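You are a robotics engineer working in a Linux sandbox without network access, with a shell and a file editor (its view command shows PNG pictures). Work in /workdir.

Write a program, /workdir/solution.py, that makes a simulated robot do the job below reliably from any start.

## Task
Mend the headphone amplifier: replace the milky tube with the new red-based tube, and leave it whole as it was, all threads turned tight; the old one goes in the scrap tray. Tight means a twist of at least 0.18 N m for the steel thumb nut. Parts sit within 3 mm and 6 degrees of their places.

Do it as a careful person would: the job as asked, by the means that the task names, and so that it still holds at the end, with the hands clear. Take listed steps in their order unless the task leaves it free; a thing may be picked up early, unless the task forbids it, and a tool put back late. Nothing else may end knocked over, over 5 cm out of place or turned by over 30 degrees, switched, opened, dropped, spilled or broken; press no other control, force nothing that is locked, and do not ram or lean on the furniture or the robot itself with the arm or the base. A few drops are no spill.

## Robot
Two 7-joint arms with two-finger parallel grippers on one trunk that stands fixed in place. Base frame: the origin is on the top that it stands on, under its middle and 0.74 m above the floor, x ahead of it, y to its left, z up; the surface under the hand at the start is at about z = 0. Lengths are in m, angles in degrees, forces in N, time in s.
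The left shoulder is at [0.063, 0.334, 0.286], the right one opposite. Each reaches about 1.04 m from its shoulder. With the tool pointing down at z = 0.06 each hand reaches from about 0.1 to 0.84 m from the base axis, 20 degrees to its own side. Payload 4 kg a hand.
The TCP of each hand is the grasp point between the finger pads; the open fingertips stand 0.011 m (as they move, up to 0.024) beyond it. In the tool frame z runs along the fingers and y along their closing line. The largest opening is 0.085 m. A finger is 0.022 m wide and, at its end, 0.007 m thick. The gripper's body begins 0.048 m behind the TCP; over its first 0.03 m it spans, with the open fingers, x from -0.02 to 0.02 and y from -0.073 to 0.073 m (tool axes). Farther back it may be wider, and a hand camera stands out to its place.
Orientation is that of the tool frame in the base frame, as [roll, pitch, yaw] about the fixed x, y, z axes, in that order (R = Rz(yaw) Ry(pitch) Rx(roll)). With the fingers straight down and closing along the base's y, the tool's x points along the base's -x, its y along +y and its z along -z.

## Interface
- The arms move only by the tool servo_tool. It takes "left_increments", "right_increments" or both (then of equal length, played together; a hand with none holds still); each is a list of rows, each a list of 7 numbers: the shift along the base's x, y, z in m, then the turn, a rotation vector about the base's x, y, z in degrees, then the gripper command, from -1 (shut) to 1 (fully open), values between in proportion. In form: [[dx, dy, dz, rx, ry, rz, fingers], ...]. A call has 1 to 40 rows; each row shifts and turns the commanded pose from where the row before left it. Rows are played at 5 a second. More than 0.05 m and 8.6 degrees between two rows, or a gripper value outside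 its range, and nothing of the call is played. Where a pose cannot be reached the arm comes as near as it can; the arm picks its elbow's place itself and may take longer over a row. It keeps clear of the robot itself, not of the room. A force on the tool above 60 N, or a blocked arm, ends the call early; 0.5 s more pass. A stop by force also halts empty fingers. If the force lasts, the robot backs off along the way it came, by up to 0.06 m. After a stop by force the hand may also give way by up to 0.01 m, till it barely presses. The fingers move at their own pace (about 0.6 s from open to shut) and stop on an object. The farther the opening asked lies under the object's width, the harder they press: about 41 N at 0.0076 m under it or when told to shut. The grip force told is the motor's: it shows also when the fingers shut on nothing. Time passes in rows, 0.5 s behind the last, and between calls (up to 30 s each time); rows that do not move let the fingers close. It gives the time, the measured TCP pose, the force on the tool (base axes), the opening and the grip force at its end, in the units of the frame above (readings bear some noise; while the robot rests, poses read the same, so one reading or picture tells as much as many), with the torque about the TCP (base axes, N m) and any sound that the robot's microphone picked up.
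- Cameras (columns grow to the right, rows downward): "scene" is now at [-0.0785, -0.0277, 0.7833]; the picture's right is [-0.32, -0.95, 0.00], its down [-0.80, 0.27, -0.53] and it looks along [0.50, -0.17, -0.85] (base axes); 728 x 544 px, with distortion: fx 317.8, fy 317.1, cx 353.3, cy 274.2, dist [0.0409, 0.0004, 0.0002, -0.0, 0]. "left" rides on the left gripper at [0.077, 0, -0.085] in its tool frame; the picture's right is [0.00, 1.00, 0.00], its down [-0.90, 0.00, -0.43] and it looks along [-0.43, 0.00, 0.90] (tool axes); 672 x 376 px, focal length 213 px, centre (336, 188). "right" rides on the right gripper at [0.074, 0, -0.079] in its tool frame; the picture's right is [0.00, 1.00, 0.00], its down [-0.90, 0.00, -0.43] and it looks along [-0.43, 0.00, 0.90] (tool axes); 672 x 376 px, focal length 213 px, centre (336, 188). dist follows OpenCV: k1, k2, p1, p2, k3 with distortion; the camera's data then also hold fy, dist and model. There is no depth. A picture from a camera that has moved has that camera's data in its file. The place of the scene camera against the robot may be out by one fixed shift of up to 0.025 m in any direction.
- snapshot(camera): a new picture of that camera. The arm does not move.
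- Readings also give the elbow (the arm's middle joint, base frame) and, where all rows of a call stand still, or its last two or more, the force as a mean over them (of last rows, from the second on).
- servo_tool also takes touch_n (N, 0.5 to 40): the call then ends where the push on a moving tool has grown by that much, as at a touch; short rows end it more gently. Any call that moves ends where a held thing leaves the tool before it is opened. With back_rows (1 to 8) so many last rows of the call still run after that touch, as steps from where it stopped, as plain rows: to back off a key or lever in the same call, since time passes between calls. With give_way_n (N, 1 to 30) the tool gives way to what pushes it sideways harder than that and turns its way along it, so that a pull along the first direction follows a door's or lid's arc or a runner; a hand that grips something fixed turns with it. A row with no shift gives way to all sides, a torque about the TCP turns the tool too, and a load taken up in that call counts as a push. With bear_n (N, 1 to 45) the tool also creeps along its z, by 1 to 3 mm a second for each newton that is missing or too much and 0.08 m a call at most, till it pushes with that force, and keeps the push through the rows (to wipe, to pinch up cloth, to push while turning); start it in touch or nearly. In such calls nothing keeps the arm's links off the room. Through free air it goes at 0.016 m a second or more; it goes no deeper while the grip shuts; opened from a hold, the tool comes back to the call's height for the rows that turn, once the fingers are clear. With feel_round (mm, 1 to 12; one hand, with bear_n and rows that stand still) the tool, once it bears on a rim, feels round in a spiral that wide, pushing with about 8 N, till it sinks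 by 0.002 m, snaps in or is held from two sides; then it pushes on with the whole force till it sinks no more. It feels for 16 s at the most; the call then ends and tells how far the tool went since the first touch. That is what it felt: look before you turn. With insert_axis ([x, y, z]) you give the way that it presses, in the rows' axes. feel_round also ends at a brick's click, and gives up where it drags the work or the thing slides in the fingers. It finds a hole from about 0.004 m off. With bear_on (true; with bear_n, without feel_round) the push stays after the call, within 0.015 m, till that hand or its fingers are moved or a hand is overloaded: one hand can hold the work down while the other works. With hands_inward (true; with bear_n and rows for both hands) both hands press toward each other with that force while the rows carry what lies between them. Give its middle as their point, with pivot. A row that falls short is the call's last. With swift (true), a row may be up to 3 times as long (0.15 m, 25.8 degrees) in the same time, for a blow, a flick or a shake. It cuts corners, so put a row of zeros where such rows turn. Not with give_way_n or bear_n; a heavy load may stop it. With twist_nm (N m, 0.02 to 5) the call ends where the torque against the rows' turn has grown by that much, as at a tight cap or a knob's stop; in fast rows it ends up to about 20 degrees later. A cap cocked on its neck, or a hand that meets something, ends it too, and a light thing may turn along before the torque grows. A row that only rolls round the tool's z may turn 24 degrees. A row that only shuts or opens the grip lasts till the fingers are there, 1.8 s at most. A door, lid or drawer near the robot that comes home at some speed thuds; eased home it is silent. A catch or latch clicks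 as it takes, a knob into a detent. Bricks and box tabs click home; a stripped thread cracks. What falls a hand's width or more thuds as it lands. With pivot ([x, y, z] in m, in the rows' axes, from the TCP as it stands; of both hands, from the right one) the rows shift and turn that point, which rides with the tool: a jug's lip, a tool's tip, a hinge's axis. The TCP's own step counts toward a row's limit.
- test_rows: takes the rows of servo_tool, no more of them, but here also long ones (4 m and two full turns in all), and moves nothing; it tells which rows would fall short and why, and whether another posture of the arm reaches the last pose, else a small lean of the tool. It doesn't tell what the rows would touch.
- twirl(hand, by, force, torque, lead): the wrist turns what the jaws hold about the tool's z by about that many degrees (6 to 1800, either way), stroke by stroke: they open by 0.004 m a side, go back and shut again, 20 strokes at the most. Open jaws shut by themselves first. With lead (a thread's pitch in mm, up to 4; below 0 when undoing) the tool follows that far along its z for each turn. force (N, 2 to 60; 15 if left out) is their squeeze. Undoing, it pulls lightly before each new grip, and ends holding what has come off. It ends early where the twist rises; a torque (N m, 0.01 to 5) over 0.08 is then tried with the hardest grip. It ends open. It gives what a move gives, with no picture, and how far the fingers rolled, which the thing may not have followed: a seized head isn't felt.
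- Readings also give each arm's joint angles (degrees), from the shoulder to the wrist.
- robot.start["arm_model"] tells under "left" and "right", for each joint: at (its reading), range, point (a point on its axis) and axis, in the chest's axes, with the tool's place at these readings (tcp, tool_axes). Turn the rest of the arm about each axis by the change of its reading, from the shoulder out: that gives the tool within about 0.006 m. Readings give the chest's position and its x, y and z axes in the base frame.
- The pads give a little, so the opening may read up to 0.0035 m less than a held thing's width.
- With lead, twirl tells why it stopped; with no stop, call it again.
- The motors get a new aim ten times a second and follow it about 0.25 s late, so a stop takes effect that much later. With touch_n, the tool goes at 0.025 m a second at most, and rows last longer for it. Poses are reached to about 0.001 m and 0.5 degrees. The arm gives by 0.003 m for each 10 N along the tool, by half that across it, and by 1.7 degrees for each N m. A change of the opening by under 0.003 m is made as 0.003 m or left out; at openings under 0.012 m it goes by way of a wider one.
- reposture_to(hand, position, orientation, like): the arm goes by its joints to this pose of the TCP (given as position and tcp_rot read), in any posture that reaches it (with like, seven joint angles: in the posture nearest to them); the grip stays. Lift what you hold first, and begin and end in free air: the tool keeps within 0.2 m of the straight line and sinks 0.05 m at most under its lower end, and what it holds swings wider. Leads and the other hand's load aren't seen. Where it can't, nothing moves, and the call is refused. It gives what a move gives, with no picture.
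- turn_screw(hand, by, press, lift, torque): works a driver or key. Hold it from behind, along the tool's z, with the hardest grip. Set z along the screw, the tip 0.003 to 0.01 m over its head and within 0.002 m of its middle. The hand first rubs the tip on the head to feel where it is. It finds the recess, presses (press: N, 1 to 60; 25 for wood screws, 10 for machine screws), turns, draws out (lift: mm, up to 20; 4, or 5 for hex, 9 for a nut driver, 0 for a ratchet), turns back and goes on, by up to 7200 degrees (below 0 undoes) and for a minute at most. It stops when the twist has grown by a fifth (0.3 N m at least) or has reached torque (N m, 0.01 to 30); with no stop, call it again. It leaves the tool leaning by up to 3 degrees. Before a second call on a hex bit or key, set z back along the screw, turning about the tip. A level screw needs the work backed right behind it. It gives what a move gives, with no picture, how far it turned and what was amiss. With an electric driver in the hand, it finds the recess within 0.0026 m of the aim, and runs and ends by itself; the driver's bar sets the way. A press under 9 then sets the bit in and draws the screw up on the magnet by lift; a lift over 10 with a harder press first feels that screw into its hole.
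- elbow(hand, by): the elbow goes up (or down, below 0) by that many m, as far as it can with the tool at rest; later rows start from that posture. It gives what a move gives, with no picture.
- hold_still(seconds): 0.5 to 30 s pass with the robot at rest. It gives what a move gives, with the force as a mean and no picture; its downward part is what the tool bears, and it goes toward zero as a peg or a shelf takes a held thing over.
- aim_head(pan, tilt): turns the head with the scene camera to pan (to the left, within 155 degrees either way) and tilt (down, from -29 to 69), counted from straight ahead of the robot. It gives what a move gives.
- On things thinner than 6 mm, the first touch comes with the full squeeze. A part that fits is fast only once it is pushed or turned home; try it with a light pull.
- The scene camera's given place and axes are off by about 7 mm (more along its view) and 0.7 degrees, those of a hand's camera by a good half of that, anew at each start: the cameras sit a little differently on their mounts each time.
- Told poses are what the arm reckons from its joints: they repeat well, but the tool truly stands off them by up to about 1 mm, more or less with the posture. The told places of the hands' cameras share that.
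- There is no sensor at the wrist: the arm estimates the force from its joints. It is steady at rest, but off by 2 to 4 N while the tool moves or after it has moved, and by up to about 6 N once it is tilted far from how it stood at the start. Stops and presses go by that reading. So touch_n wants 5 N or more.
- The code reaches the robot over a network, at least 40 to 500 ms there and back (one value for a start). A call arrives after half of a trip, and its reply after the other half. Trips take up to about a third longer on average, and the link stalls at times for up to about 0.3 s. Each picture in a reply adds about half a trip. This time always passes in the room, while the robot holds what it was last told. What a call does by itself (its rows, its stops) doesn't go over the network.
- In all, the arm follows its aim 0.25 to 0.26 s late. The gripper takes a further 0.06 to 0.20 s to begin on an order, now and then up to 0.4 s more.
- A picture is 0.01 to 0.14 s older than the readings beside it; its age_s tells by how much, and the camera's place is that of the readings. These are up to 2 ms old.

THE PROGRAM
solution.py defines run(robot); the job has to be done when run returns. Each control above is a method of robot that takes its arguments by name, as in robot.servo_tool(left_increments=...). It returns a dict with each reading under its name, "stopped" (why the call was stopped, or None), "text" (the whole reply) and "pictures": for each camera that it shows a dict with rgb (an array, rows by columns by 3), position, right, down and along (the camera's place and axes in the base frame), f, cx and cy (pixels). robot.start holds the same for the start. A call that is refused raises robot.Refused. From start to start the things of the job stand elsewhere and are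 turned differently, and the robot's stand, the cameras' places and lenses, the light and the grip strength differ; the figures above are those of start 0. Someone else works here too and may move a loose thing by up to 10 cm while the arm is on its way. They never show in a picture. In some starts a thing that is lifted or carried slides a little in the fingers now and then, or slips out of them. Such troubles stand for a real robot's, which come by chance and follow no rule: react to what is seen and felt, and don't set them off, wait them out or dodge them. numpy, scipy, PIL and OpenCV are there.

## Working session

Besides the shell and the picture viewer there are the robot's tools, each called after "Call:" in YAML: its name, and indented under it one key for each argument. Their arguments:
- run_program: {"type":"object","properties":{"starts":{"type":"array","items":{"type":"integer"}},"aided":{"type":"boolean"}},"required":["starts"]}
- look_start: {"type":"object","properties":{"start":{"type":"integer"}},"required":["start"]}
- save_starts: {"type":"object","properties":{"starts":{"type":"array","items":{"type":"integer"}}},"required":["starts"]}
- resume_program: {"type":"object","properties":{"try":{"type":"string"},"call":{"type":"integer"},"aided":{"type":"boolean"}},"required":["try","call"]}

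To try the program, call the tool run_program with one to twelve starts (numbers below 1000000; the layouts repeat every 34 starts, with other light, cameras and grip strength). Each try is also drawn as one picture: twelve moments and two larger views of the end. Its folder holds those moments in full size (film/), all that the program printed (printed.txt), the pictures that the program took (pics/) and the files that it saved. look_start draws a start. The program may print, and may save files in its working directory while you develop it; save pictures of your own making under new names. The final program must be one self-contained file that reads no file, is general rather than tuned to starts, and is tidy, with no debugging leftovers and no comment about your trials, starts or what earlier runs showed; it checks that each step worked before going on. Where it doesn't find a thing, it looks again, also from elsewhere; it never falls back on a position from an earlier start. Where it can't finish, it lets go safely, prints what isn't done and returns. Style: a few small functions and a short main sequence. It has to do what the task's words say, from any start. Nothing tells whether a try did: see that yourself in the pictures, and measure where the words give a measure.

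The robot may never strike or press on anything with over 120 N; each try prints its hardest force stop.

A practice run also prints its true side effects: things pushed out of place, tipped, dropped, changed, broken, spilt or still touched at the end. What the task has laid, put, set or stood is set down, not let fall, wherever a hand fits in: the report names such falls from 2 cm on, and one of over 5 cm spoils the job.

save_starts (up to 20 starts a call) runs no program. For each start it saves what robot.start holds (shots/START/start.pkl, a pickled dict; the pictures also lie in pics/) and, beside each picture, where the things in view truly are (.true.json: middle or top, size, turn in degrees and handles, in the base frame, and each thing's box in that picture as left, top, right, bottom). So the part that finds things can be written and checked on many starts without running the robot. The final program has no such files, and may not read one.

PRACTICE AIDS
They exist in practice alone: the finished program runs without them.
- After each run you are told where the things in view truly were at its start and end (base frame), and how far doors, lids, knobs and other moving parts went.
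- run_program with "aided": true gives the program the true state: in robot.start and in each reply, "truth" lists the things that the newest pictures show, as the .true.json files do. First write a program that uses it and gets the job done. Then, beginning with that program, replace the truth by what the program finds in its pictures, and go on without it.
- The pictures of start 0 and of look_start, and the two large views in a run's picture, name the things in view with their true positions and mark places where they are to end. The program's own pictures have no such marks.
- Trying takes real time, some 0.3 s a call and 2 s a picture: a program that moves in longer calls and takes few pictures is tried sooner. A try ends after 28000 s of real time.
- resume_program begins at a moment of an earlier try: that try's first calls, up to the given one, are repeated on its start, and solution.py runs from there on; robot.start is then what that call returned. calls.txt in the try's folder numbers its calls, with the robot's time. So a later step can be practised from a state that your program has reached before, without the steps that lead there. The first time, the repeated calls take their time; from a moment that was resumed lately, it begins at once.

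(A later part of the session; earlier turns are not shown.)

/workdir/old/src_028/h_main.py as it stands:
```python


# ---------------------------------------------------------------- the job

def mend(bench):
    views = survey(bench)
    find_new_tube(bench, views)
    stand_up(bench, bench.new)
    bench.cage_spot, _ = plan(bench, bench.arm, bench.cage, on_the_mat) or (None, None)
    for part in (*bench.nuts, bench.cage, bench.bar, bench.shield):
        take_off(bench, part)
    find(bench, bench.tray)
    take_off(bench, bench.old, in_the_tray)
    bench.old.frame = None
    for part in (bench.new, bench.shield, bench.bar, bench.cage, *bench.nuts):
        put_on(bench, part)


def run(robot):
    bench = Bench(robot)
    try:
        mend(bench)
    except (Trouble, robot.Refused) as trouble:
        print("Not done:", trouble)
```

```bash
cd /workdir && cat src/a_head.py src/b_parts.py src/c_vision.py
```

```text
"""Mend the headphone amplifier: swap its milky tube for the new red-based one.

Poses are 4 x 4 matrices, lengths are metres and angles are degrees. The amplifier's
frame lies on the table under the middle socket, x along the cage, y to the rear.
"""
from contextlib import suppress
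from copy import copy
from dataclasses import dataclass
from itertools import chain, islice, product
from operator import itemgetter

import cv2
import numpy as np
from scipy.optimize import differential_evolution
from scipy.spatial.transform import Rotation

inv, norm, last = np.linalg.inv, np.linalg.norm, itemgetter(-1)


class Trouble(Exception):
    """A step did not work."""


# ---------------------------------------------------------------- poses

def pose(x=0.0, y=0.0, z=0.0, yaw=0.0, pitch=0.0, roll=0.0):
    frame = np.eye(4)
    if yaw or pitch or roll:
        frame[:3, :3] = Rotation.from_euler("xyz", [roll, pitch, yaw], degrees=True).as_matrix()
    frame[:3, 3] = x, y, z
    return frame


def moved(frame, shift=(0, 0, 0), turn=(0, 0, 0)):
    """The frame shifted along, and turned about, the base's axes."""
    frame = frame.copy()
    frame[:3, :3] = cv2.Rodrigues(np.radians(turn))[0] @ frame[:3, :3]
    frame[:3, 3] += shift
    return frame


def raised(frame, by):
    return moved(frame, (0, 0, by))


def step_between(a, b):
    """The shift and the turn that take frame a to frame b."""
    return b[:3, 3] - a[:3, 3], Rotation.from_matrix(b[:3, :3] @ a[:3, :3].T).as_rotvec(degrees=True)


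def placed(frame, points):
    return points @ frame[:3, :3].T + frame[:3, 3]


def wrapped(angle):
    return (angle + 180) % 360 - 180


def heading(vector):
    return np.degrees(np.arctan2(vector[1], vector[0]))


def downward(x=0.0, y=0.0, z=0.0, yaw=0.0, pitch=0.0, roll=0.0):
    """A tool pose with the fingers down and the camera on the side of yaw.

    Pitch leans the hand toward its camera, roll along the fingers' closing line.
    """
    return pose(x, y, z, yaw, pitch, roll) @ np.diag([1.0, -1, -1, 1])


# ---------------------------------------------------------------- what things look like

def ring(radius, *heights, x=0.0, y=0.0):
    angles = np.radians(np.arange(0, 360, 10))
    return np.array([[x + radius * np.cos(a), y + radius * np.sin(a), z] for z in heights for a in angles])


def block(length, width, *heights, x=0.0, y=0.0):
    return np.array([[x + i * length / 2, y + j * width / 2, z] for z in heights for i in (-1, 1) for j in (-1, 1)])


def rounded(corners, radius):
    ball = np.vstack([ring(np.cos(a), np.sin(a))[::3] for a in np.radians(np.arange(-90, 91, 30))])
    inner = corners - radius * np.sign(corners - corners.mean(0))
    return (inner[:, None] + radius * ball).reshape(-1, 3)


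def bright(rgb):
    return rgb.mean(-1)


def dark(rgb):
    return -rgb.mean(-1)


def red(rgb):
    return 0.5 * np.maximum(rgb[..., 0] - 2 * rgb[..., 1] + rgb[..., 1:].min(-1), 0)


def not_red(rgb):
    return -red(rgb)


def blue(rgb):
    return 0.5 * (rgb[..., 2] - rgb[..., 0])


def orange(rgb):
    return 0.25 * (rgb[..., 0] - rgb[..., 2])


ANY = None
POST, BOARD_TOP, GREY_RING = 0.072, 0.010, (0.248, -0.013)

NUTS_ON = [(ring(0.0126, 0.166, x=x), bright) for x in (-POST, POST)]
CAGE_ON = [(block(0.178, 0.056, 0.151), ANY), (block(0.178, 0.056, 0.059, 0.151), dark)]
CHASSIS = [(rounded(block(0.0695, 0.0473, 0.05, 0.115, x=x, y=0.0784), 0.006), dark) for x in (-0.05, 0.05)] + [
    (rounded(block(0.22, 0.1483, 0.01, 0.0598, y=0.033), 0.003), bright)]
MAT = [(block(0.5705, 0.26, BOARD_TOP, y=0.077), dark)]
TRAY = [(rounded(block(0.13, 0.10, 0.0, 0.025), 0.005), orange)]
NUT = [(ring(0.0032, 0.015), dark), (ring(0.0126, 0.015), bright)]
TUMBLED_NUT = ((90, [(ring(0.0126, 0.004, 0.015), ANY), (ring(0.006, 0, 0.004), ANY)]),
               (180, [(ring(0.0032, 0, 0.0001), dark), (ring(0.006, 0, 0.0001), ANY), (ring(0.0126, 0.004, 0.0041), bright)]))
CAGE = [(block(0.178, 0.056, 0.092), ANY), (block(0.178, 0.056, 0, 0.092), ANY)]
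BAR = [(block(0.162, 0.018, 0, 0.008), blue)]
SHIELD = [(ring(0.0085, 0.076), ANY), (ring(0.019, 0.076), ANY), (ring(0.019, 0, 0.076), ANY)]
TUMBLED_SHIELD = ((90, [SHIELD[0], SHIELD[2]]), (180, [(ring(0.019, 0, 0.0001), ANY), SHIELD[2]]))
DOME = np.vstack([ring(0.0128, 0.058, 0.062), ring(0.007, 0.071)])
TUBE = [(DOME, ANY), (ring(0.014, 0.009, 0.028), red)]
LYING_TUBE = [(ring(0.014, 0.028), not_red), TUBE[1]]
OUTPUT_TUBES = [ring(0.015, 0.06, 0.131, x=x) for x in (-0.042, 0.042)]
FITTINGS = [(DOME + [x, 0, 0.06], ANY) for x in (-0.042, 0.042)] + [(ring(0.004, 0.06, 0.159, x=x), ANY) for x in (-POST, POST)]


def fingertip(opening):
    return 0.0245 - 1.85 * opening**2


def fingers(opening):
    """The corners of both fingers, and of the palm, in the tool frame."""
    tip, pad = fingertip(opening), opening / 2
    finger = np.vstack([block(0.023, 0.009, tip, tip - 0.04, y=pad + 0.0045),
                        block(0.026, 0.02, tip - 0.05, y=pad + 0.02),
                        block(0.04, 0.055, -0.075, y=0.045)])
    return [finger, finger * [1, -1, 1], block(0.04, 0.06, -0.06, -0.075)]


def hand_balls(opening):
    """Balls (x, y, z, radius) that cover the hand and the wrist, in the tool frame."""
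    tip, pad = fingertip(opening), opening / 2
    half = [(*corner, 0) for corner in block(0.022, 0.007, tip, tip - 0.015, y=pad + 0.0035)] + [
        (0, pad + 0.01, tip - 0.033, 0.015), (0, pad + 0.018, tip - 0.051, 0.018), (0, 0.05, -0.075, 0.025),
        (0.08, 0, -0.09, 0.03), (-0.045, 0, -0.085, 0.02), (0.052, 0.025, -0.155, 0.028),
        (0, 0, -0.11, 0.045), (0, 0, -0.17, 0.06), (0, 0, -0.24, 0.06), (0, 0, -0.31, 0.06)]
    return np.vstack([half, np.multiply(half, [1, -1, 1, 1])])


# ---------------------------------------------------------------- seeing

NEAR, FAR = (6, 4, 3, 2, 1.5, 1.5), (10, 8, 6, 4, 3, 2, 1.5, 1.5)


class View:
    """A picture, its camera, and a mask of the pixels in which something else is in the way."""

    def __init__(self, picture, mount=np.eye(4)):
        self.told = pose(*picture["position"])
        self.told[:3, :3] = Rotation.from_matrix(np.transpose([picture[k] for k in ("right", "down", "along")])).as_matrix()
        self.mount = mount
        self.focal = np.array([picture["f"], picture.get("fy", picture["f"])])
        self.centre = np.array([picture["cx"], picture["cy"]])
        self.bend = picture.get("dist", (0, 0))[:2]
        self.rgb = cv2.GaussianBlur(np.float32(picture["rgb"]), (0, 0), 0.7)
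        self.hidden = np.ones(self.rgb.shape[:2], np.uint8)
        self.hidden[3:-3, 3:-3] = 0
        self.busy = 0 * self.hidden

    @property
    def eye(self):
        return (self.told @ self.mount)[:3, 3]

    def pixels(self, points, nudge=np.eye(4)):
        seen = placed(inv(self.told @ self.mount @ nudge), points)
        flat = seen[..., :2] / np.maximum(seen[..., 2:], 0.01)
        square = (flat**2).sum(-1, keepdims=True)
        return np.float32(flat * (1 + self.bend[0] * square + self.bend[1] * square**2) * self.focal + self.centre)

    def plan(self, centre, height, cells, cell):
        """The plane at this height as seen from above, and where it is in plain view."""
        grid = np.mgrid[-cells:cells + 1, -cells:cells + 1].T * cell + centre[:2]
        pixels = self.pixels(np.dstack([grid, np.full(grid.shape[:2], height)]))
        return sampled(self.rgb, pixels), sampled(self.hidden, pixels) == 0

    def hull(self, points):
        """A mask of the pixels that a convex body covers."""
        mask, hull = 0 * self.hidden, cv2.convexHull(self.pixels(points).clip(-1e4, 1e4).round().astype(np.int32))
        return cv2.polylines(cv2.fillConvexPoly(mask, hull, 1), [hull], True, 1, 4)

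    def without(self, *bodies):
        view = copy(self)
        view.hidden = np.max([self.hidden, *map(self.hull, bodies)], 0)
        return view


def sampled(image, pixels):
    return cv2.remap(image, np.float32(pixels), None, cv2.INTER_LINEAR, borderMode=cv2.BORDER_REPLICATE)


def outline(corners, flat, spacing):
    """Points spaced along the outline of a convex body whose corners appear at flat, and its outward normals there."""
    first = cv2.convexHull(np.float32(flat), returnPoints=False)[:, 0]
    second = np.roll(first, -1)
    sides = flat[second] - flat[first]
    ends = np.r_[0, norm(sides, axis=1).cumsum()]
    count = int(np.clip(ends[-1] / spacing, 12, 200))
    side, share = divmod(np.interp((np.arange(count) + 0.5) * ends[-1] / count, ends, np.arange(len(ends))), 1)
    side, share = side.astype(int), share[:, None]
    normals = sides[side, ::-1] * [1, -1]
    return corners[first[side]] * (1 - share) + corners[second[side]] * share, normals / norm(normals, axis=1)[:, None]


def edges(view, shapes, frame, reach):
    """Looks, up to reach pixels away, for the edges of the shapes, of which each hides those after it.

    Returns for each visible outline point its place in the frame, its normal, the pixel of the
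    nearest strong edge and how clear that edge is, from 0 to 1.
    """
    mask, steps, found = view.hidden.copy(), np.arange(-reach - 1, reach + 1.1, 0.5), []
    for corners, tone in shapes:
        if np.ptp(corners[:, 2]) == 0 and placed(inv(frame), view.eye)[2] < corners[0, 2]:
            continue
        points, normals = outline(corners, view.pixels(placed(frame, corners)), 3)
        pixels = view.pixels(placed(frame, points))
        visible = sampled(mask, pixels[None])[0] == 0
        mask |= view.hull(placed(frame, corners))
        line = pixels[:, None] + steps[:, None] * normals[:, None]
        before, after = (sampled(view.rgb, line + sign * normals[:, None, ::-1] * [1, -1]) for sign in (-1, 1))
        if tone:
            before, after = tone(before), tone(after)
        rise, drift = -np.gradient(before + after, axis=1), (after - before) / 2
        if not tone:
            rise, drift = norm(rise, axis=2) / 1.7, norm(drift, axis=2) / 1.7
        rows, peak = np.arange(len(points)), 1 + (rise * np.exp(-(steps / (reach + 1))**2))[:, 1:-1].argmax(1)
        low, top, high = (rise[rows, peak + k] for k in (-1, 0, 1))
        offset = steps[peak] + np.clip((high - low) / np.maximum(4 * (2 * top - low - high), 1e-6), -0.5, 0.5)
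        clear = np.maximum(top, 0)**2 / (top**2 + 4 * drift[rows, peak]**2 + 4)
        found.append(np.c_[points, normals, pixels + offset[:, None] * normals, clear][visible])
    return np.hsplit(np.vstack(found), [3, 5, 7])


def nudge(values):
    return pose(*values[:3], *values[:2:-1])


def fit(views, shapes, frame, slack, mount_slack=(0,) * 6, reaches=NEAR):
    """Fits the outlines to the pictures' edges.

    The slack tells how far the frame may be off along and about its x, y and z. Returns the
    frame, the correction of the camera's mount and the share of the outlines that was seen.
    """
    scale, state = np.r_[slack, mount_slack], np.zeros(12)

    def errors(state):
        now, mount = frame @ nudge((state * scale)[:6]), nudge((state * scale)[6:])
        return np.concatenate([((view.pixels(placed(now, points), mount) - pixels) * normals).sum(1)
                               for view, (points, normals, pixels, _) in zip(views, found)])

    mounts = [view.mount for view in views]
    for reach in reaches:
        for view, mount in zip(views, mounts):
            view.mount = mount @ nudge((state * scale)[6:])
        found = [edges(view, shapes, frame @ nudge((state * scale)[:6]), reach) for view in views]
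        for view, mount in zip(views, mounts):
            view.mount = mount
        clear = np.vstack([item[3] for item in found])[:, 0]
        error = errors(state)
        slopes = np.transpose([(errors(state + 0.01 * unit) - error) / 0.01 if size else 0 * error for unit, size in zip(np.eye(12), scale)])
        for _ in range(4):
            weight = clear / (1 + (3 * error / reach)**2)**2
            step = -np.linalg.solve(slopes.T * weight @ slopes + np.eye(12), slopes.T * weight @ error + state)
            state, error = state + step, error + slopes @ step
    support = (clear / (1 + error**4)).sum() / (len(clear) + 5)
    return frame @ nudge((state * scale)[:6]), nudge((state * scale)[6:]), support


def search(view, shapes, frame, radius, turns=(0,), cell=0.0015, count=4):
    """The likeliest frames within radius of the given one, turned about the vertical by one of turns."""
    bodies = [placed(frame, corners) - [*frame[:2, 3], 0] for corners, _ in shapes]
    inner, border = int(radius / cell), int(max(norm(body[:, :2], axis=1).max() for body in bodies) / cell) + 2
    size, scores = 2 * inner + 1, np.zeros((len(turns), 2 * inner + 1, 2 * inner + 1), np.float32)
    for body, (_, tone) in zip(bodies, shapes):
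        points, normals = outline(body, body[:, :2] / (1 - body[:, 2:]), 4 * cell)
        plan, visible = view.plan(frame[:3, 3], points[:, 2].mean(), inner + border, cell)
        plan = cv2.GaussianBlur((tone or bright)(plan), (0, 0), 1)
        fall = -np.gradient(plan, axis=1) - 1j * np.gradient(plan, axis=0)
        power = 1 if tone else 2
        fall = np.complex64((fall / np.hypot(abs(fall), 2 / power**2))**power * visible)
        for score, turn in zip(scores, np.exp(1j * np.radians(turns))):
            for place, normal in zip(points[:, :2] @ [1, 1j] * turn / cell, normals @ [1, 1j] * turn):
                column, row = border + round(place.real), border + round(place.imag)
                score += (fall[row:row + size, column:column + size] * np.complex64(normal.conjugate()**power)).real
    frames = []
    for _ in range(count):
        turn, row, column = np.unravel_index(scores.argmax(), scores.shape)
        frames.append(moved(frame, ((column - inner) * cell, (row - inner) * cell, 0), (0, 0, turns[turn])))
        scores[max(turn - 3, 0):turn + 4, max(row - 6, 0):row + 7, max(column - 6, 0):column + 7] = -np.inf
    return frames


def redness(rgb):
    return np.clip(red(rgb) / (bright(rgb) + 10) / 0.4 - 0.2, 0, 1)


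def red_patches(view, centre, radius, height):
    """The middles of the red patches that are about as large as the base of a tube."""
    cells, cell = int(radius / 0.001), 0.001
    plan, visible = view.plan(centre, height, cells, cell)
    mask = cv2.morphologyEx(np.uint8((redness(plan) > 0.55) & visible), cv2.MORPH_CLOSE, np.ones((5, 5)))
    for contour in cv2.findContours(mask, cv2.RETR_EXTERNAL, cv2.CHAIN_APPROX_NONE)[0]:
        sides, area = cv2.minAreaRect(contour)[1], cv2.moments(contour)
        if 7 < min(sides) < 42 and 20 < max(sides) < 95 and area["m00"] > 80:
            yield np.r_[centre[:2] + (np.array([area["m10"], area["m01"]]) / area["m00"] - cells) * cell, height]


def tube_match(view, patch, yaw, pitch):
    """Where the base's middle is if a tube turned this way makes the red patch, how red its base is and how glassy its bulb."""
    frame, side = pose(*patch, yaw, pitch), ring(0.014, *np.linspace(-0.0095, 0.0095, 9))
    facing = np.maximum((side * [1, 1, 0]) @ frame[:3, :3].T @ (view.eye - patch), 1e-12)
    rays = placed(frame, side) - view.eye
    frame[:3, 3] += patch - view.eye - np.average(rays * (patch[2] - view.eye[2]) / rays[:, 2:], 0, facing)
    base = np.average(redness(sampled(view.rgb, view.pixels(placed(frame, side))[None]))[0], 0, facing)
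    glass = view.pixels(placed(frame, np.mgrid[0:1, -0.012:0.0121:0.002, 0.02:0.051:0.002][:, 0].T))
    steps = abs(np.diff(np.log(bright(sampled(view.rgb, glass)) + 10), axis=1)) * (sampled(view.hidden | view.busy, glass) == 0)[:, 1:]
    return frame[:3, 3], base, 10 * np.minimum(steps, 0.1).mean()
```

```bash
cd /workdir && cat old/src_047/d_arm.py old/src_047/e_bench.py
```

```text
# ---------------------------------------------------------------- arms

UPPER_ARM, FOREARM, HAND = 0.4208, 0.3144, 0.3095
WIDEST = 0.085


class Arm:
    """One arm: its last readings, its camera's correction, its load and the TCP's pose in the load's frame."""

    def __init__(self, robot, side):
        self.robot, self.side = robot, side
        self.sign = 1 if side == "left" else -1
        self.shoulder = np.array([0.06, 0.33 * self.sign, 0]) + robot.start["chest position"]
        self.rest = downward(0.12, 0.66 * self.sign, 0.36, 80 * self.sign)
        self.reply, self.opening, self.mount = robot.start, WIDEST, np.eye(4)
        self.load = self.hold = None

    def reading(self, name):
        return np.array(self.reply[f"{self.side}_{name}"], float)

    @property
    def tcp(self):
        return pose(*self.reading("position"), *self.reading("tcp_rot")[::-1])

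    @property
    def carried(self):
        return self.tcp @ inv(self.hold)

    def height(self, goal):
        """How far the load is above the goal."""
        return self.carried[2, 3] - goal[2, 3]

    def look(self):
        view = View(self.robot.snapshot(camera=self.side)["pictures"][self.side], self.mount)
        return view.without(*(placed(self.tcp, corners) for corners in fingers(self.reading("grip_width"))))

    def facing(self, point):
        """The hand's yaw over this point at which the wrist is in the middle of its range."""
        return heading(point - self.shoulder)

    def joints(self, tcp):
        """The joint angles for a pose with the elbow up; not a number where the arm is too long or short."""
        wrist = tcp[:3, 3] - HAND * tcp[:3, 2] - self.shoulder
        span = norm(wrist)
        if not 0.24 < span < 0.731:
            return np.full(7, np.nan)
        lift = np.arccos(wrist[2] / span) - np.arccos((UPPER_ARM**2 + span**2 - FOREARM**2) / (2 * UPPER_ARM * span))
        bend = np.arccos((span**2 - UPPER_ARM**2 - FOREARM**2) / (2 * UPPER_ARM * FOREARM))
        lift, bend, swing = np.degrees(lift), np.degrees(bend), heading(wrist)
        hand = inv(pose(yaw=swing, pitch=lift + bend)) @ tcp @ np.diag([-1, -1, 1, 1])
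        twist, tilt, roll = Rotation.from_matrix(hand[:3, :3]).as_euler("ZYZ", degrees=True)
        return np.array([-self.sign * swing, lift, 0, bend, self.sign * twist, tilt, self.sign * roll])

    def strain(self, *poses):
        """How near the poses bring the elbow or the wrist to the end of its range, which is at 1."""
        angles = np.array([self.joints(tcp)[3:] for tcp in poses])
        return np.nan_to_num(abs(angles - [75, 0, 60, 0]) / [70, 130, 57, 175], nan=2).max()

    def line(self, start, end, step=0.04):
        """Poses along a straight line, rolled the way round that the wrist's range allows."""
        axis = np.cross(start[:3, 2], end[:3, 2])
        lean = axis / max(norm(axis), 1e-9) * np.degrees(np.arctan2(norm(axis), start[:3, 2] @ end[:3, 2]))
        shift = end[:3, 3] - start[:3, 3]
        unrolled = moved(start, shift, lean)
        roll = heading(unrolled[:3, :3].T @ end[:3, 0])
        first, second = self.joints(start), self.joints(unrolled)
        if np.isfinite(first + second).all():
            wrist = self.sign * (first[6] + wrapped(second[6] - first[6])) + roll
            roll += wrapped(wrist) - wrist
        count = int(np.ceil(max(norm(shift) / step, np.hypot(norm(lean), roll) / 8, 1)))
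        return [moved(start, shift * t, lean * t) @ pose(yaw=roll * t) for t in np.arange(1, count + 1) / count]

    def rows(self, poses):
        rows, aim = [], self.tcp
        for target in poses:
            shift, turn = step_between(aim, target)
            rows.append([*shift.round(4), *turn.round(1)])
            aim = moved(aim, rows[-1][:3], rows[-1][3:])
        return rows

    def increments(self, rows):
        return {f"{self.side}_increments": [[*map(float, row), 2 * self.opening / WIDEST - 1] for row in rows]}

    def can_follow(self, corners):
        """Asks the robot whether straight lines through these poses are within reach and clear of itself."""
        poses = []
        for start, end in zip([self.tcp, *corners], corners):
            poses += self.line(start, end)[::-1][::6][::-1]
        return "every row is in reach" in self.robot.test_rows(**self.increments(self.rows(poses)))["text"]

    def play(self, rows, **options):
        """Plays the rows. Returns True if the touch or twist that was asked for ended them."""
        for first in range(0, len(rows), 40):
            self.reply = self.robot.servo_tool(**self.increments(rows[first:first + 40]), **options)
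            stopped = self.reply["stopped"] or ""
            if self.load and ("left the tool" in stopped or self.reading("grip_width") < self.load.size[1] - 0.005):
                part, self.load = self.load, None
                part.frame, part.seated = pose(*self.carried[:2, 3], 0, heading(self.carried[:3, 0])), False
                raise Trouble(f"the {part.name} slipped out of the fingers")
            if "asked" in stopped or "feel_round" in options:
                return True
            if stopped or "out of reach" in self.reply["text"]:
                raise Trouble(stopped or f"the {self.side} arm fell short")
        return False

    def move(self, target, step=0.04, **options):
        return self.play(self.rows(self.line(self.tcp, target, step)), **options)

    def settle(self, target):
        """Moves, and corrects what the arm's servo leaves over."""
        for _ in range(4):
            shift, turn = step_between(self.tcp, target)
            if norm(shift * [1, 1, 0.4]) < 0.0006 and norm(turn) < 0.8:
                break
            share = 0.7 if norm(shift) < 0.002 and norm(turn) < 2 else 1
            self.move(moved(self.tcp, shift * share, turn * share), 0.02)

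    def grip(self, opening):
        """Sets the fingers' opening, and returns the width between them."""
        self.opening = opening
        self.play([[0] * 6])
        return float(self.reading("grip_width"))

    def roll(self, by, rise=0.0, opening=None, **options):
        """Rolls the hand about the vertical, after setting the fingers' opening if one is given."""
        count, pause = int(abs(by) / 22.6) + 1, opening not in (None, self.opening)
        self.opening = opening if pause else self.opening
        return self.play([[0] * 6] * pause + [[0, 0, round(rise / count, 4), 0, 0, by / count]] * count, **options)

    def raise_elbow(self):
        if abs(self.reading("joint angles")[2]) > 30:
            self.reply = self.robot.elbow(hand=self.side, by=0.3)

    def reposture(self, target):
        angles = Rotation.from_matrix(target[:3, :3]).as_euler("xyz", degrees=True).tolist()
        self.reply = self.robot.reposture_to(hand=self.side, position=target[:3, 3].tolist(),
                                             orientation=angles, like=self.joints(target).tolist())


# ---------------------------------------------------------------- the bench

@dataclass(eq=False)
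class Part:
    """A thing on the bench. Its frame lies in the middle of its foot."""

    name: str
    shapes: list
    size: tuple
    grip: float = 0.0
    seat: np.ndarray = None
    entry: float = 0.0
    frame: np.ndarray = None
    seated: bool = False
    walls: tuple = ()

    @property
    def round(self):
        return self.size[0] == self.size[1]

    @property
    def upright(self):
        return self.frame[2, 2] > 0.8

    @property
    def open(self):
        return self.size[1] + 0.018

    @property
    def shut(self):
        return self.size[1] - 0.008

    @property
    def turns(self):
        """The turns about its own axis that leave it as it is."""
        return [pose(yaw=yaw) for yaw in (0, 180, 90, -90, 30, -30, 60, -60, 120, -120, 150, -150)[:12 if self.round else 2]]

    def box(self):
        return placed(self.frame, block(*self.size[:2], 0, self.size[2]))

    def balls(self, frame, widths=(0, 1)):
        """Points along the edges and the middle of the part's box, as balls without a radius."""
        length, width, height = self.size
        points = np.vstack([block(length * i, width * j, 0, height) for i in (0.2, 0.6, 1) for j in widths])
        return np.c_[placed(frame, points), np.zeros(len(points))]


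def boxes(frame, *entries):
    return [(frame @ pose(x, y), size) for x, y, *size in entries]


def gap(balls, solids):
    """The least distance between the balls and the boxes."""
    frames, sizes = inv([frame for frame, _ in solids]), np.array([size for _, size in solids])[..., None]
    local = frames[:, :3, :3] @ balls[:, :3].T + frames[:, :3, 3:]
    beyond = abs(local - sizes * [[0], [0], [0.5]]) - sizes / 2 - [[0.003], [0.003], [0]]
    return (norm(np.maximum(beyond, 0), axis=1) + np.minimum(beyond.max(1), 0) - balls[:, 3]).min()


class Bench:
    """Where everything is, as far as it has been seen, and the ways that keep clear of it."""

    def __init__(self, robot):
        self.robot = robot
        self.arms = [Arm(robot, side) for side in ("left", "right")]
        self.arm = self.busy = self.board = None
        self.body = boxes(pose(), (-0.04, 0, 0.14, 0.05, 0.12), (-0.08, 0, 0.12, 0.05, 0.8)) + [
            (pose(*arm.shoulder[:2], 0, yaw), (0.106, 0.04, 0.6)) for arm in self.arms for yaw in (0, 45, 90, 135)]
        self.amp = Part("amplifier", CHASSIS, (0.22, 0.148, 0.06))
        self.tray = Part("scrap tray", TRAY, (0.13, 0.10, 0.025), walls=(
            (-0.063, 0, 0.004, 0.1, 0.025), (0.063, 0, 0.004, 0.1, 0.025), (0, -0.048, 0.13, 0.004, 0.025), (0, 0.048, 0.13, 0.004, 0.025)))
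        self.nuts = [Part(f"{side} thumb nut", NUT, (0.026, 0.026, 0.015), 0.026, pose(x, 0, 0.151), seated=True)
                     for side, x in (("left", -POST), ("right", POST))]
        self.cage = Part("cage", CAGE, (0.178, 0.056, 0.092), 0.086, pose(z=0.059), 0.011, seated=True)
        self.bar = Part("retainer bar", BAR, (0.162, 0.018, 0.008), 0.025, pose(z=0.138), 0.021, seated=True)
        self.shield = Part("shield", SHIELD, (0.038, 0.038, 0.076), 0.073, pose(z=0.059), 0.028, seated=True)
        self.old = Part("milky tube", TUBE, (0.026, 0.026, 0.071), 0.062, pose(z=0.060), seated=True)
        self.new = Part("new tube", TUBE, (0.026, 0.026, 0.071), 0.062, pose(z=0.060), 0.008)
        self.parts = [self.tray, *self.nuts, self.cage, self.bar, self.shield, self.old, self.new]
        self.cage_spot, self.clutter = None, []

    @property
    def helper(self):
        return self.arms[self.arm is self.arms[0]]

    def lay_out(self, frame):
        """Puts the board round the amplifier, and the tray where to begin looking for it."""
        self.board, self.tray.frame = frame, frame @ pose(-0.218, -0.008, BOARD_TOP)
        self.update(self.amp, frame)

    def update(self, part, frame):
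        part.frame = frame
        for other in self.parts:
            if other.seated:
                other.frame = self.amp.frame @ other.seat

    def shapes(self, part):
        """What the part looks like; the amplifier with all that sits on it."""
        if part is not self.amp:
            return part.shapes
        return [(placed(other.seat, corners), tone) for other in self.parts if other.seated
                for corners, tone in other.shapes] + FITTINGS + CHASSIS

    def floor(self, points, part=None):
        """The height of the table, board, tray, chassis or transformers under the points, or of the part's seat."""
        levels = [(self.board, 0.077, (0.29, 0.135), BOARD_TOP), (self.tray.frame, 0, (0.06, 0.045), 0.014),
                  (self.amp.frame, 0.033, (0.11, 0.074), 0.06), (self.amp.frame, 0.078, (0.085, 0.024), 0.115)]
        if part is not None:
            levels.append((self.amp.frame, 0, (0.089, 0.028), part.seat[2, 3]))
        return np.max([top * (abs(placed(inv(frame), points)[..., :2] - [0, y]) < half).all(-1) for frame, y, half, top in levels], 0)

    def things(self, *ignored):
        """Boxes round the parts, the output tubes, the posts, the grey ring, the chassis and the transformers."""
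        solids = [solid for part in self.parts if part.frame is not None and part not in ignored
                  for solid in boxes(part.frame, *part.walls or [(0, 0, *part.size)])]
        solids += boxes(self.amp.frame, *[(x, 0, 0.03, 0.03, 0.131) for x in (-0.042, 0.042)],
                        *[(x, 0, 0.01, 0.01, 0.159) for x in (-POST, POST)])
        solids += boxes(self.amp.frame, (0, 0.033, *self.amp.size), (0, 0.078, 0.17, 0.047, 0.114))
        return solids + boxes(self.board, (*GREY_RING, 0.044, 0.044, 0.022))

    def solids(self, *ignored):
        """The things, the robot, the board and the space behind it where the leaflet leans."""
        leaflet = boxes(self.board @ pose(0.35, 0.215, roll=-25), (0, 0.15, 0.55, 0.3, 0.3))
        return self.things(*ignored) + self.body + boxes(self.board, (0, 0.077, 0.575, 0.265, BOARD_TOP)) + leaflet

    def room(self, arm, tcp, opening, solids):
        """How much room the hand has at this pose; less than none if the arm does not reach it."""
        balls = hand_balls(opening)
        balls[:, :3] = placed(tcp, balls[:, :3])
        return min((balls[:, 2] - balls[:, 3]).min(), gap(balls, solids), 0.1 * (0.995 - arm.strain(tcp)))

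    def fits(self, arm, tcp, opening, *ignored):
        return arm.strain(tcp) < 0.98 and self.room(arm, tcp, opening, self.solids(*ignored)) > 0.0015

    def route(self, arm, start, end, load=None, hold=None):
        """The corners of a free way up, across and down; None if there is none."""
        high, solids = max(0.22, 0.195 + load.grip if load else 0), self.solids(load)
        stops = [downward(*frame[:2, 3], high, arm.facing(frame[:3, 3])) for frame in (start, self.amp.frame, end)]
        hubs = [moved(tcp, stops[1][:3, 3] - tcp[:3, 3]) for tcp in (start, end)]
        for via, height in product(([], stops[1:2], hubs[:1], hubs[1:], hubs, stops[::2], stops), (high, 0.13)):
            up, over = (raised(tcp, max(height - tcp[2, 3], 0)) for tcp in (start, end))
            corners = [up, *via, over]
            poses = (tcp for a, b in zip(corners, corners[1:]) for tcp in arm.line(a, b)[::-1])
            if (start[2, 3] > height or arm.strain(up) < 0.98) and arm.strain(over, *via) < 0.98 and all(
                    self.room(arm, tcp, 0.044, solids) > 0.001 and (not load or gap(load.balls(tcp @ inv(hold)), solids) > 0.003)
                    for tcp in poses):
                return [*corners, end]
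        return None

    def travel(self, arm, end):
        corners = self.route(arm, arm.tcp, end, arm.load, arm.hold)
        if corners is None:
            raise Trouble(f"the {arm.side} hand has no free way")
        for corner in corners:
            shift, turn = step_between(arm.tcp, corner)
            if norm(shift) > 0.003 or norm(turn) > 1:
                arm.move(corner, 0.02 if arm.load else 0.04)
            if corner is corners[0]:
                arm.raise_elbow()

    def ready(self, arm):
        """A pose high over the table, between the arm's shoulder and the amplifier."""
        yaw = arm.facing(self.amp.frame[:3, 3])
        return pose(*arm.shoulder[:2], 0.34, yaw) @ downward(0.38)

    def use(self, arm):
        """Gives the table to this arm, or to none, and sends the others to their rest."""
        if self.busy not in (arm, None):
            self.travel(self.busy, self.ready(self.busy))
            self.busy.reposture(self.busy.rest)
        if arm not in (self.busy, None):
            arm.reposture(self.ready(arm))
        self.busy = arm

    def free_spots(self, part):
        """Frames with room round the part, the handiest first. The flat bar is easiest to take from the transformers."""
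        taken, spots = self.things(part) + self.clutter + [(self.tray.frame, self.tray.size)], []
        if self.cage_spot is not None and part in self.nuts:
            taken.append((self.cage_spot, self.cage.size))
        for x, y, yaw in product(np.arange(-0.26, 0.27, 0.015), np.arange(-0.02, 0.2, 0.015), [0] if part.round else [0, 90]):
            spot = self.board @ pose(x, y, BOARD_TOP, yaw)
            away = norm((spot[:3, 3] - self.arm.shoulder)[:2])
            if 0.25 < away < 0.66 and (abs(part.balls(inv(self.board) @ spot)[:, :2] - [0, 0.077]) < [0.28, 0.125]).all():
                room = gap(part.balls(spot), taken)
                if room > 0.008:
                    spots.append((spot, abs(away - 0.37) + 12 * max(0.035 - room, 0)))
        shelf = self.amp.frame @ pose(0, 0.078, 0.115)
        return [shelf] * bool(part is self.bar and gap(part.balls(shelf), taken) > 0) + [spot for spot, _ in sorted(spots, key=last)]
```

```bash
cd /workdir && cat old/src_047/f_finding.py old/src_047/h_main.py
```

```text
# ---------------------------------------------------------------- finding things

SEEN = 0.25


def masked(bench, view, part, frame):
    """The view without what stands higher than the part would at this frame."""
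    if part is bench.amp:
        return view.without(*(other.box() for other in bench.parts[1:] if other.frame is not None and not other.seated))
    top = part.balls(frame)[:, 2].max()
    return view.without(*(placed(other, block(*size[:2], max(top - other[2, 3], 0), size[2]))
                          for other, size in bench.things(part) if other[2, 3] + size[2] > top + 0.004))


def standing(bench, view, part, radius):
    """The upright frame near the part's last one that fits the picture best, and how well it does."""
    shapes, slack = bench.shapes(part), (0.004, 0.004, 0, 0, 0, 0 if part.round else 3)

    def grounded(frame):
        level = part.frame[2, 3] if part.seat is None else bench.floor(frame[:3, 3], part)
        return pose(*frame[:2, 3], level, heading(frame[:3, 0]))

    def fitted(frame):
        return fit([masked(bench, view, part, frame)], shapes, frame, slack)[::2]

    found = [fitted(grounded(part.frame))]
    turns = (0,) if part.round else np.arange(-90, 90, 3) if part.seat is not None else np.arange(-42, 43, 3)
    levels = {part.frame[2, 3]} if part.seat is None else {BOARD_TOP, 0.06, 0.115, round(part.seat[2, 3], 2)}
    for level in levels if radius and found[0][1] < 0.55 else []:
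        start = pose(*part.frame[:2, 3], level, heading(part.frame[:3, 0]))
        rough = search(masked(bench, view, part, start), shapes, start, radius, turns)
        found += [fitted(frame) for frame in map(grounded, rough) if abs(frame[2, 3] - level) < 0.015
                  and (part is bench.amp or gap(part.balls(raised(frame, 0.002), [1]), bench.things(part)) > -0.008)]
    return max(found, key=lambda item: item[1] + 0.08 * (item is found[0]))


def resting(bench, base, yaw):
    """The frame of a tube that lies with its base's middle over this point, perhaps across the board's edge."""
    along = np.arange(-0.017, 0.05, 0.002)
    radii = np.select([along < -0.0095, along < 0.0095], [0.009, 0.014], 0.013)
    least = bench.floor(placed(pose(*base, yaw), along[:, None] * [1, 0, 0])) + radii
    slope = min(np.arange(-0.3, 0.3, 0.02), key=lambda slope: (least - slope * (along - 0.016)).max())
    return pose(*base[:2], (least - slope * along).max(), yaw, 90 - np.degrees(slope)) @ pose(z=-0.0185)


def refit_tube(bench, view, tube, frame):
    """The frame near this one, standing or lying like it, that fits the picture best, and how well it does."""
    if frame[2, 2] > 0.8:
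        frame = pose(*frame[:2, 3], bench.floor(frame[:3, 3]))
        return fit([masked(bench, view, tube, frame)], TUBE, frame, (0.004, 0.004, 0, 0, 0, 0))[::2]
    frame = resting(bench, placed(frame, np.array([0, 0, 0.0185])), heading(frame[:3, 2]))
    return fit([masked(bench, view, tube, frame)], LYING_TUBE, frame, (0, 0.004, 0.004, 6, 0, 0))[::2]


def tubes(bench, view, tube, centre, radius):
    """The frames of the red-based tubes in the picture, each with how well it fits."""
    for x, y, length, width in ((0, -0.056, 0.58, 0.005), (0, 0.21, 0.58, 0.005), (-0.288, 0.077, 0.005, 0.27), (0.288, 0.077, 0.005, 0.27)):
        view.busy |= view.hull(placed(bench.board, block(length, width, 0, BOARD_TOP, x=x, y=y)))
    for patch in red_patches(view, centre, radius, 0.019):
        ray = patch + (view.eye - patch) * np.arange(0.12, -0.01, -0.001)[:, None] / (view.eye[2] - patch[2])
        patch = ray[np.argmax(ray[:, 2] < bench.floor(ray) + 0.0155)]
        matches = {yaw: tube_match(view, patch, yaw, 90) for yaw in range(0, 360, 5)}
        yaw = max(matches, key=lambda yaw: matches[yaw][1] + 0.25 * matches[yaw][2])
        lying, support = refit_tube(bench, view, tube, resting(bench, matches[yaw][0], yaw))
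        yield max((lying, min(support, matches[yaw][2])), refit_tube(bench, view, tube, pose(*tube_match(view, patch, 0, 0)[0])), key=last)


def locate(bench, arm, part, radius=0.13):
    """Looks for the part round its last place, not minding its twin or the grey ring. Returns whether it was seen."""
    part = bench.amp if part.seated else part
    view = arm.look().without(placed(bench.board, ring(0.022, BOARD_TOP, 0.022) + [*GREY_RING, 0]),
                              *(twin.box() for twin in bench.parts if twin.shapes is part.shapes and twin is not part))
    if part.shapes is TUBE:
        found = [refit_tube(bench, view, part, part.frame), *tubes(bench, view, part, part.frame[:3, 3], radius)]
    else:
        found = [standing(bench, view, part, radius)]
    frame, support = max(found, key=last)
    if support > SEEN:
        bench.update(part, frame)
    return support > SEEN


def visit(bench, arm, tcp):
    """Brings the hand to this pose if it can go there with room to spare. Tells whether it is there."""
    with suppress(Trouble, bench.robot.Refused):
        corners = bench.route(arm, arm.tcp if arm is bench.busy else bench.ready(arm), tcp)
        if corners and bench.room(arm, tcp, WIDEST, bench.body) > 0.008:
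            bench.use(arm)
            if arm.can_follow(corners):
                bench.travel(arm, tcp)
                return True
    return False


def lookouts(bench, arm, point):
    """Brings the hand to one pose after the other from which its camera sees the point."""
    poses = (downward(*point[:2], 0.22, arm.facing(point) + yaw) @ pose(x=-back)
             for back, yaw in product((-0.04, 0.03, 0.1, 0.15), (0, 90, -90, 130, -130)))
    return (tcp for tcp in poses if visit(bench, arm, tcp))


def find(bench, part):
    """Looks for the part from one side after the other."""
    for arm in sorted(bench.arms, key=lambda arm: arm is not bench.arm):
        for count, _ in enumerate(islice(lookouts(bench, arm, part.frame[:3, 3]), 4)):
            if locate(bench, arm, part, 0.13 + 0.05 * count):
                return
    raise Trouble(f"the {part.name} was not found")


def scene_views(robot):
    for pan in (0, 35, -35):
        robot.aim_head(pan=pan, tilt=69)
        yield View(robot.snapshot(camera="scene")["pictures"]["scene"])


def survey(bench):
    """Finds the amplifier, first with the head and then with the better arm, whose camera it calibrates."""
    whole = NUTS_ON + CAGE_ON + CHASSIS + MAT
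    for arm in bench.arms:
        arm.reposture(arm.rest)
    views = [arm.look() for arm in bench.arms]
    for scene in scene_views(bench.robot):
        rough = search(scene, NUTS_ON + CHASSIS + MAT, pose(0.35), 0.5, np.arange(0, 360, 3), 0.005, 3)
        rough, _, support = max((fit([scene], whole, frame, (0.02, 0.02, 0.02, 0, 0, 3), reaches=FAR) for frame in rough), key=last)
        if support < 0.5:
            continue
        bench.lay_out(frame := raised(rough, -rough[2, 3]))
        bench.arm = arm = min(bench.arms, key=lambda arm: abs(norm(frame[:2, 3] - arm.shoulder[:2]) - 0.44))
        close = []
        for x, y, z, yaw in ((0, 0.02, 0.3, 0), (-0.04, 0, 0.23, -100), (0.08, 0.06, 0.23, 100), (0.06, 0, 0.23, 0)):
            point = placed(frame, np.array([x, y, z]))
            if visit(bench, arm, downward(*point, arm.facing(point) + yaw)):
                close.append(arm.look())
                if len(close) == 1:
                    frame = search(close[0], whole, frame, 0.06, np.arange(-4, 5), 0.002, 1)[0]
        support = 0
        if len(close) > 1:
            frame, mount, support = fit(close, whole, frame, (0.01, 0.01, 0, 0, 0, 3), (0.004, 0.004, 0.008, 0.7, 0.7, 0.7), FAR)
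        if support > 0.5:
            arm.mount = arm.mount @ mount
            for view in close:
                view.mount = arm.mount
            scene.told = frame @ inv(rough) @ scene.told
            bench.lay_out(frame)
            return close + [scene] + views
        bench.use(None)
    raise Trouble("the amplifier was not found")


def more_views(bench):
    """Further pictures of the table, from the head and from both hands."""
    bench.use(None)
    yield from scene_views(bench.robot)
    for arm, x, y in product(bench.arms, (-0.35, 0, 0.35), (-0.12, 0.15)):
        for _ in islice(lookouts(bench, arm, placed(bench.board, np.array([x, y, 0]))), 1):
            yield arm.look()


def find_new_tube(bench, views):
    """Goes through the pictures for red patches, and looks at each from close by."""
    tried = []
    for view in chain(views, more_views(bench)):
        view = view.without(bench.tray.box(), *(placed(frame, block(*size[:2], 0, size[2])) for frame, size in bench.things(bench.new)))
        for frame, support in sorted(tubes(bench, view, bench.new, bench.board[:3, 3], 0.6), key=last, reverse=True):
            if support > 0.12 and all(norm(frame[:3, 3] - point) > 0.05 for point in tried):
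                tried.append(frame[:3, 3])
                bench.new.frame = frame
                with suppress(Trouble):
                    return find(bench, bench.new)
                bench.new.frame = None
    raise Trouble("the new tube was not found")


# ---------------------------------------------------------------- the job

def bring(bench, part, goals):
    """Takes the part and brings it to one of the goals, or to a better place to start from."""
    plans = ((arm, aim, plan(bench, arm, part, aim, *how)) for arm, aim, *how in choices(bench, part, goals))
    arm, aim, found = next(filter(last, plans), (None, None, None))
    if found is None:
        raise Trouble(f"there is no way to move the {part.name}")
    goal, hold = found
    take(bench, arm, part, hold)
    if aim is in_its_seat:
        check_hold(arm, arm.look(), arm.hold, 0)
    elif part.seated and part in bench.nuts:
        unscrew(bench, arm, part)
        arm.hold = hold
    part.seated = False
    arm.move(raised(arm.tcp, 0.025), 0.004)
    if aim is not in_its_seat:
        set_down(bench, arm, goal)
    else:
        (start_thread if part in bench.nuts else put_in)(bench, arm, goal)


def unload(bench):
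    """Leaves what the hand holds in its seat, or else sets it down on the mat or right below."""
    arm = bench.busy
    if arm is None or arm.load is None:
        return
    if arm.load.seated:
        return let_go(bench, arm, arm.load.frame)
    found = plan(bench, arm, arm.load, on_the_mat)
    if found:
        return set_down(bench, arm, found[0])
    arm.move(raised(arm.tcp, -arm.carried[2, 3]), 0.005, touch_n=8)
    let_go(bench, arm, arm.carried)


def arrived(bench, part, goals):
    """Looks for the part, and tells whether it is at one of the goals."""
    for thing in [bench.tray] * (goals is in_the_tray) + [part]:
        if not (locate(bench, bench.busy, thing) and thing.upright):
            find(bench, thing)
    if goals is in_its_seat or part.seated:
        return part.seated and goals is in_its_seat
    points = part.balls(part.frame)[:, :3]
    if goals is in_the_tray:
        return (abs(placed(inv(bench.tray.frame), points.mean(0))[:2]) < [0.052, 0.038]).all()
    return part.upright and not (abs(placed(inv(bench.amp.frame), points)[:, :2]) < [0.11, 0.045]).all(1).any()


def transfer(bench, part, goals):
    """Brings the part to one of the goals, and starts over after a mishap."""
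    for attempt in range(12):
        try:
            unload(bench)
            if attempt and arrived(bench, part, goals):
                return
            bring(bench, part, goals)
        except (Trouble, bench.robot.Refused) as trouble:
            print("Trying again:", trouble)
    raise Trouble(f"the {part.name} could not be put {goals.__name__.replace('_', ' ')}")


def mend(bench):
    find_new_tube(bench, survey(bench))
    transfer(bench, bench.new, on_the_mat)
    bench.cage_spot, _ = plan(bench, bench.arm, bench.cage, on_the_mat) or (None, None)
    for part in (*bench.nuts, bench.cage, bench.bar, bench.shield):
        transfer(bench, part, on_the_mat)
    find(bench, bench.tray)
    transfer(bench, bench.old, in_the_tray)
    for part in (bench.new, bench.shield, bench.bar, bench.cage):
        transfer(bench, part, in_its_seat)
    loose = []
    for nut in bench.nuts:
        transfer(bench, nut, in_its_seat)
        if not tighten(bench, nut):
            loose.append(f"the {nut.name} does not get tight")
    if loose:
        raise Trouble(" and ".join(loose))
    print("Done: the new tube is in, both thumb nuts are tight and the milky tube lies in the scrap tray.")


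def run(robot):
    bench = Bench(robot)
    try:
        mend(bench)
    except (Trouble, robot.Refused) as trouble:
        print("Not done:", trouble)
    with suppress(Trouble, robot.Refused):
        unload(bench)
    with suppress(Trouble, robot.Refused):
        bench.use(None)
```

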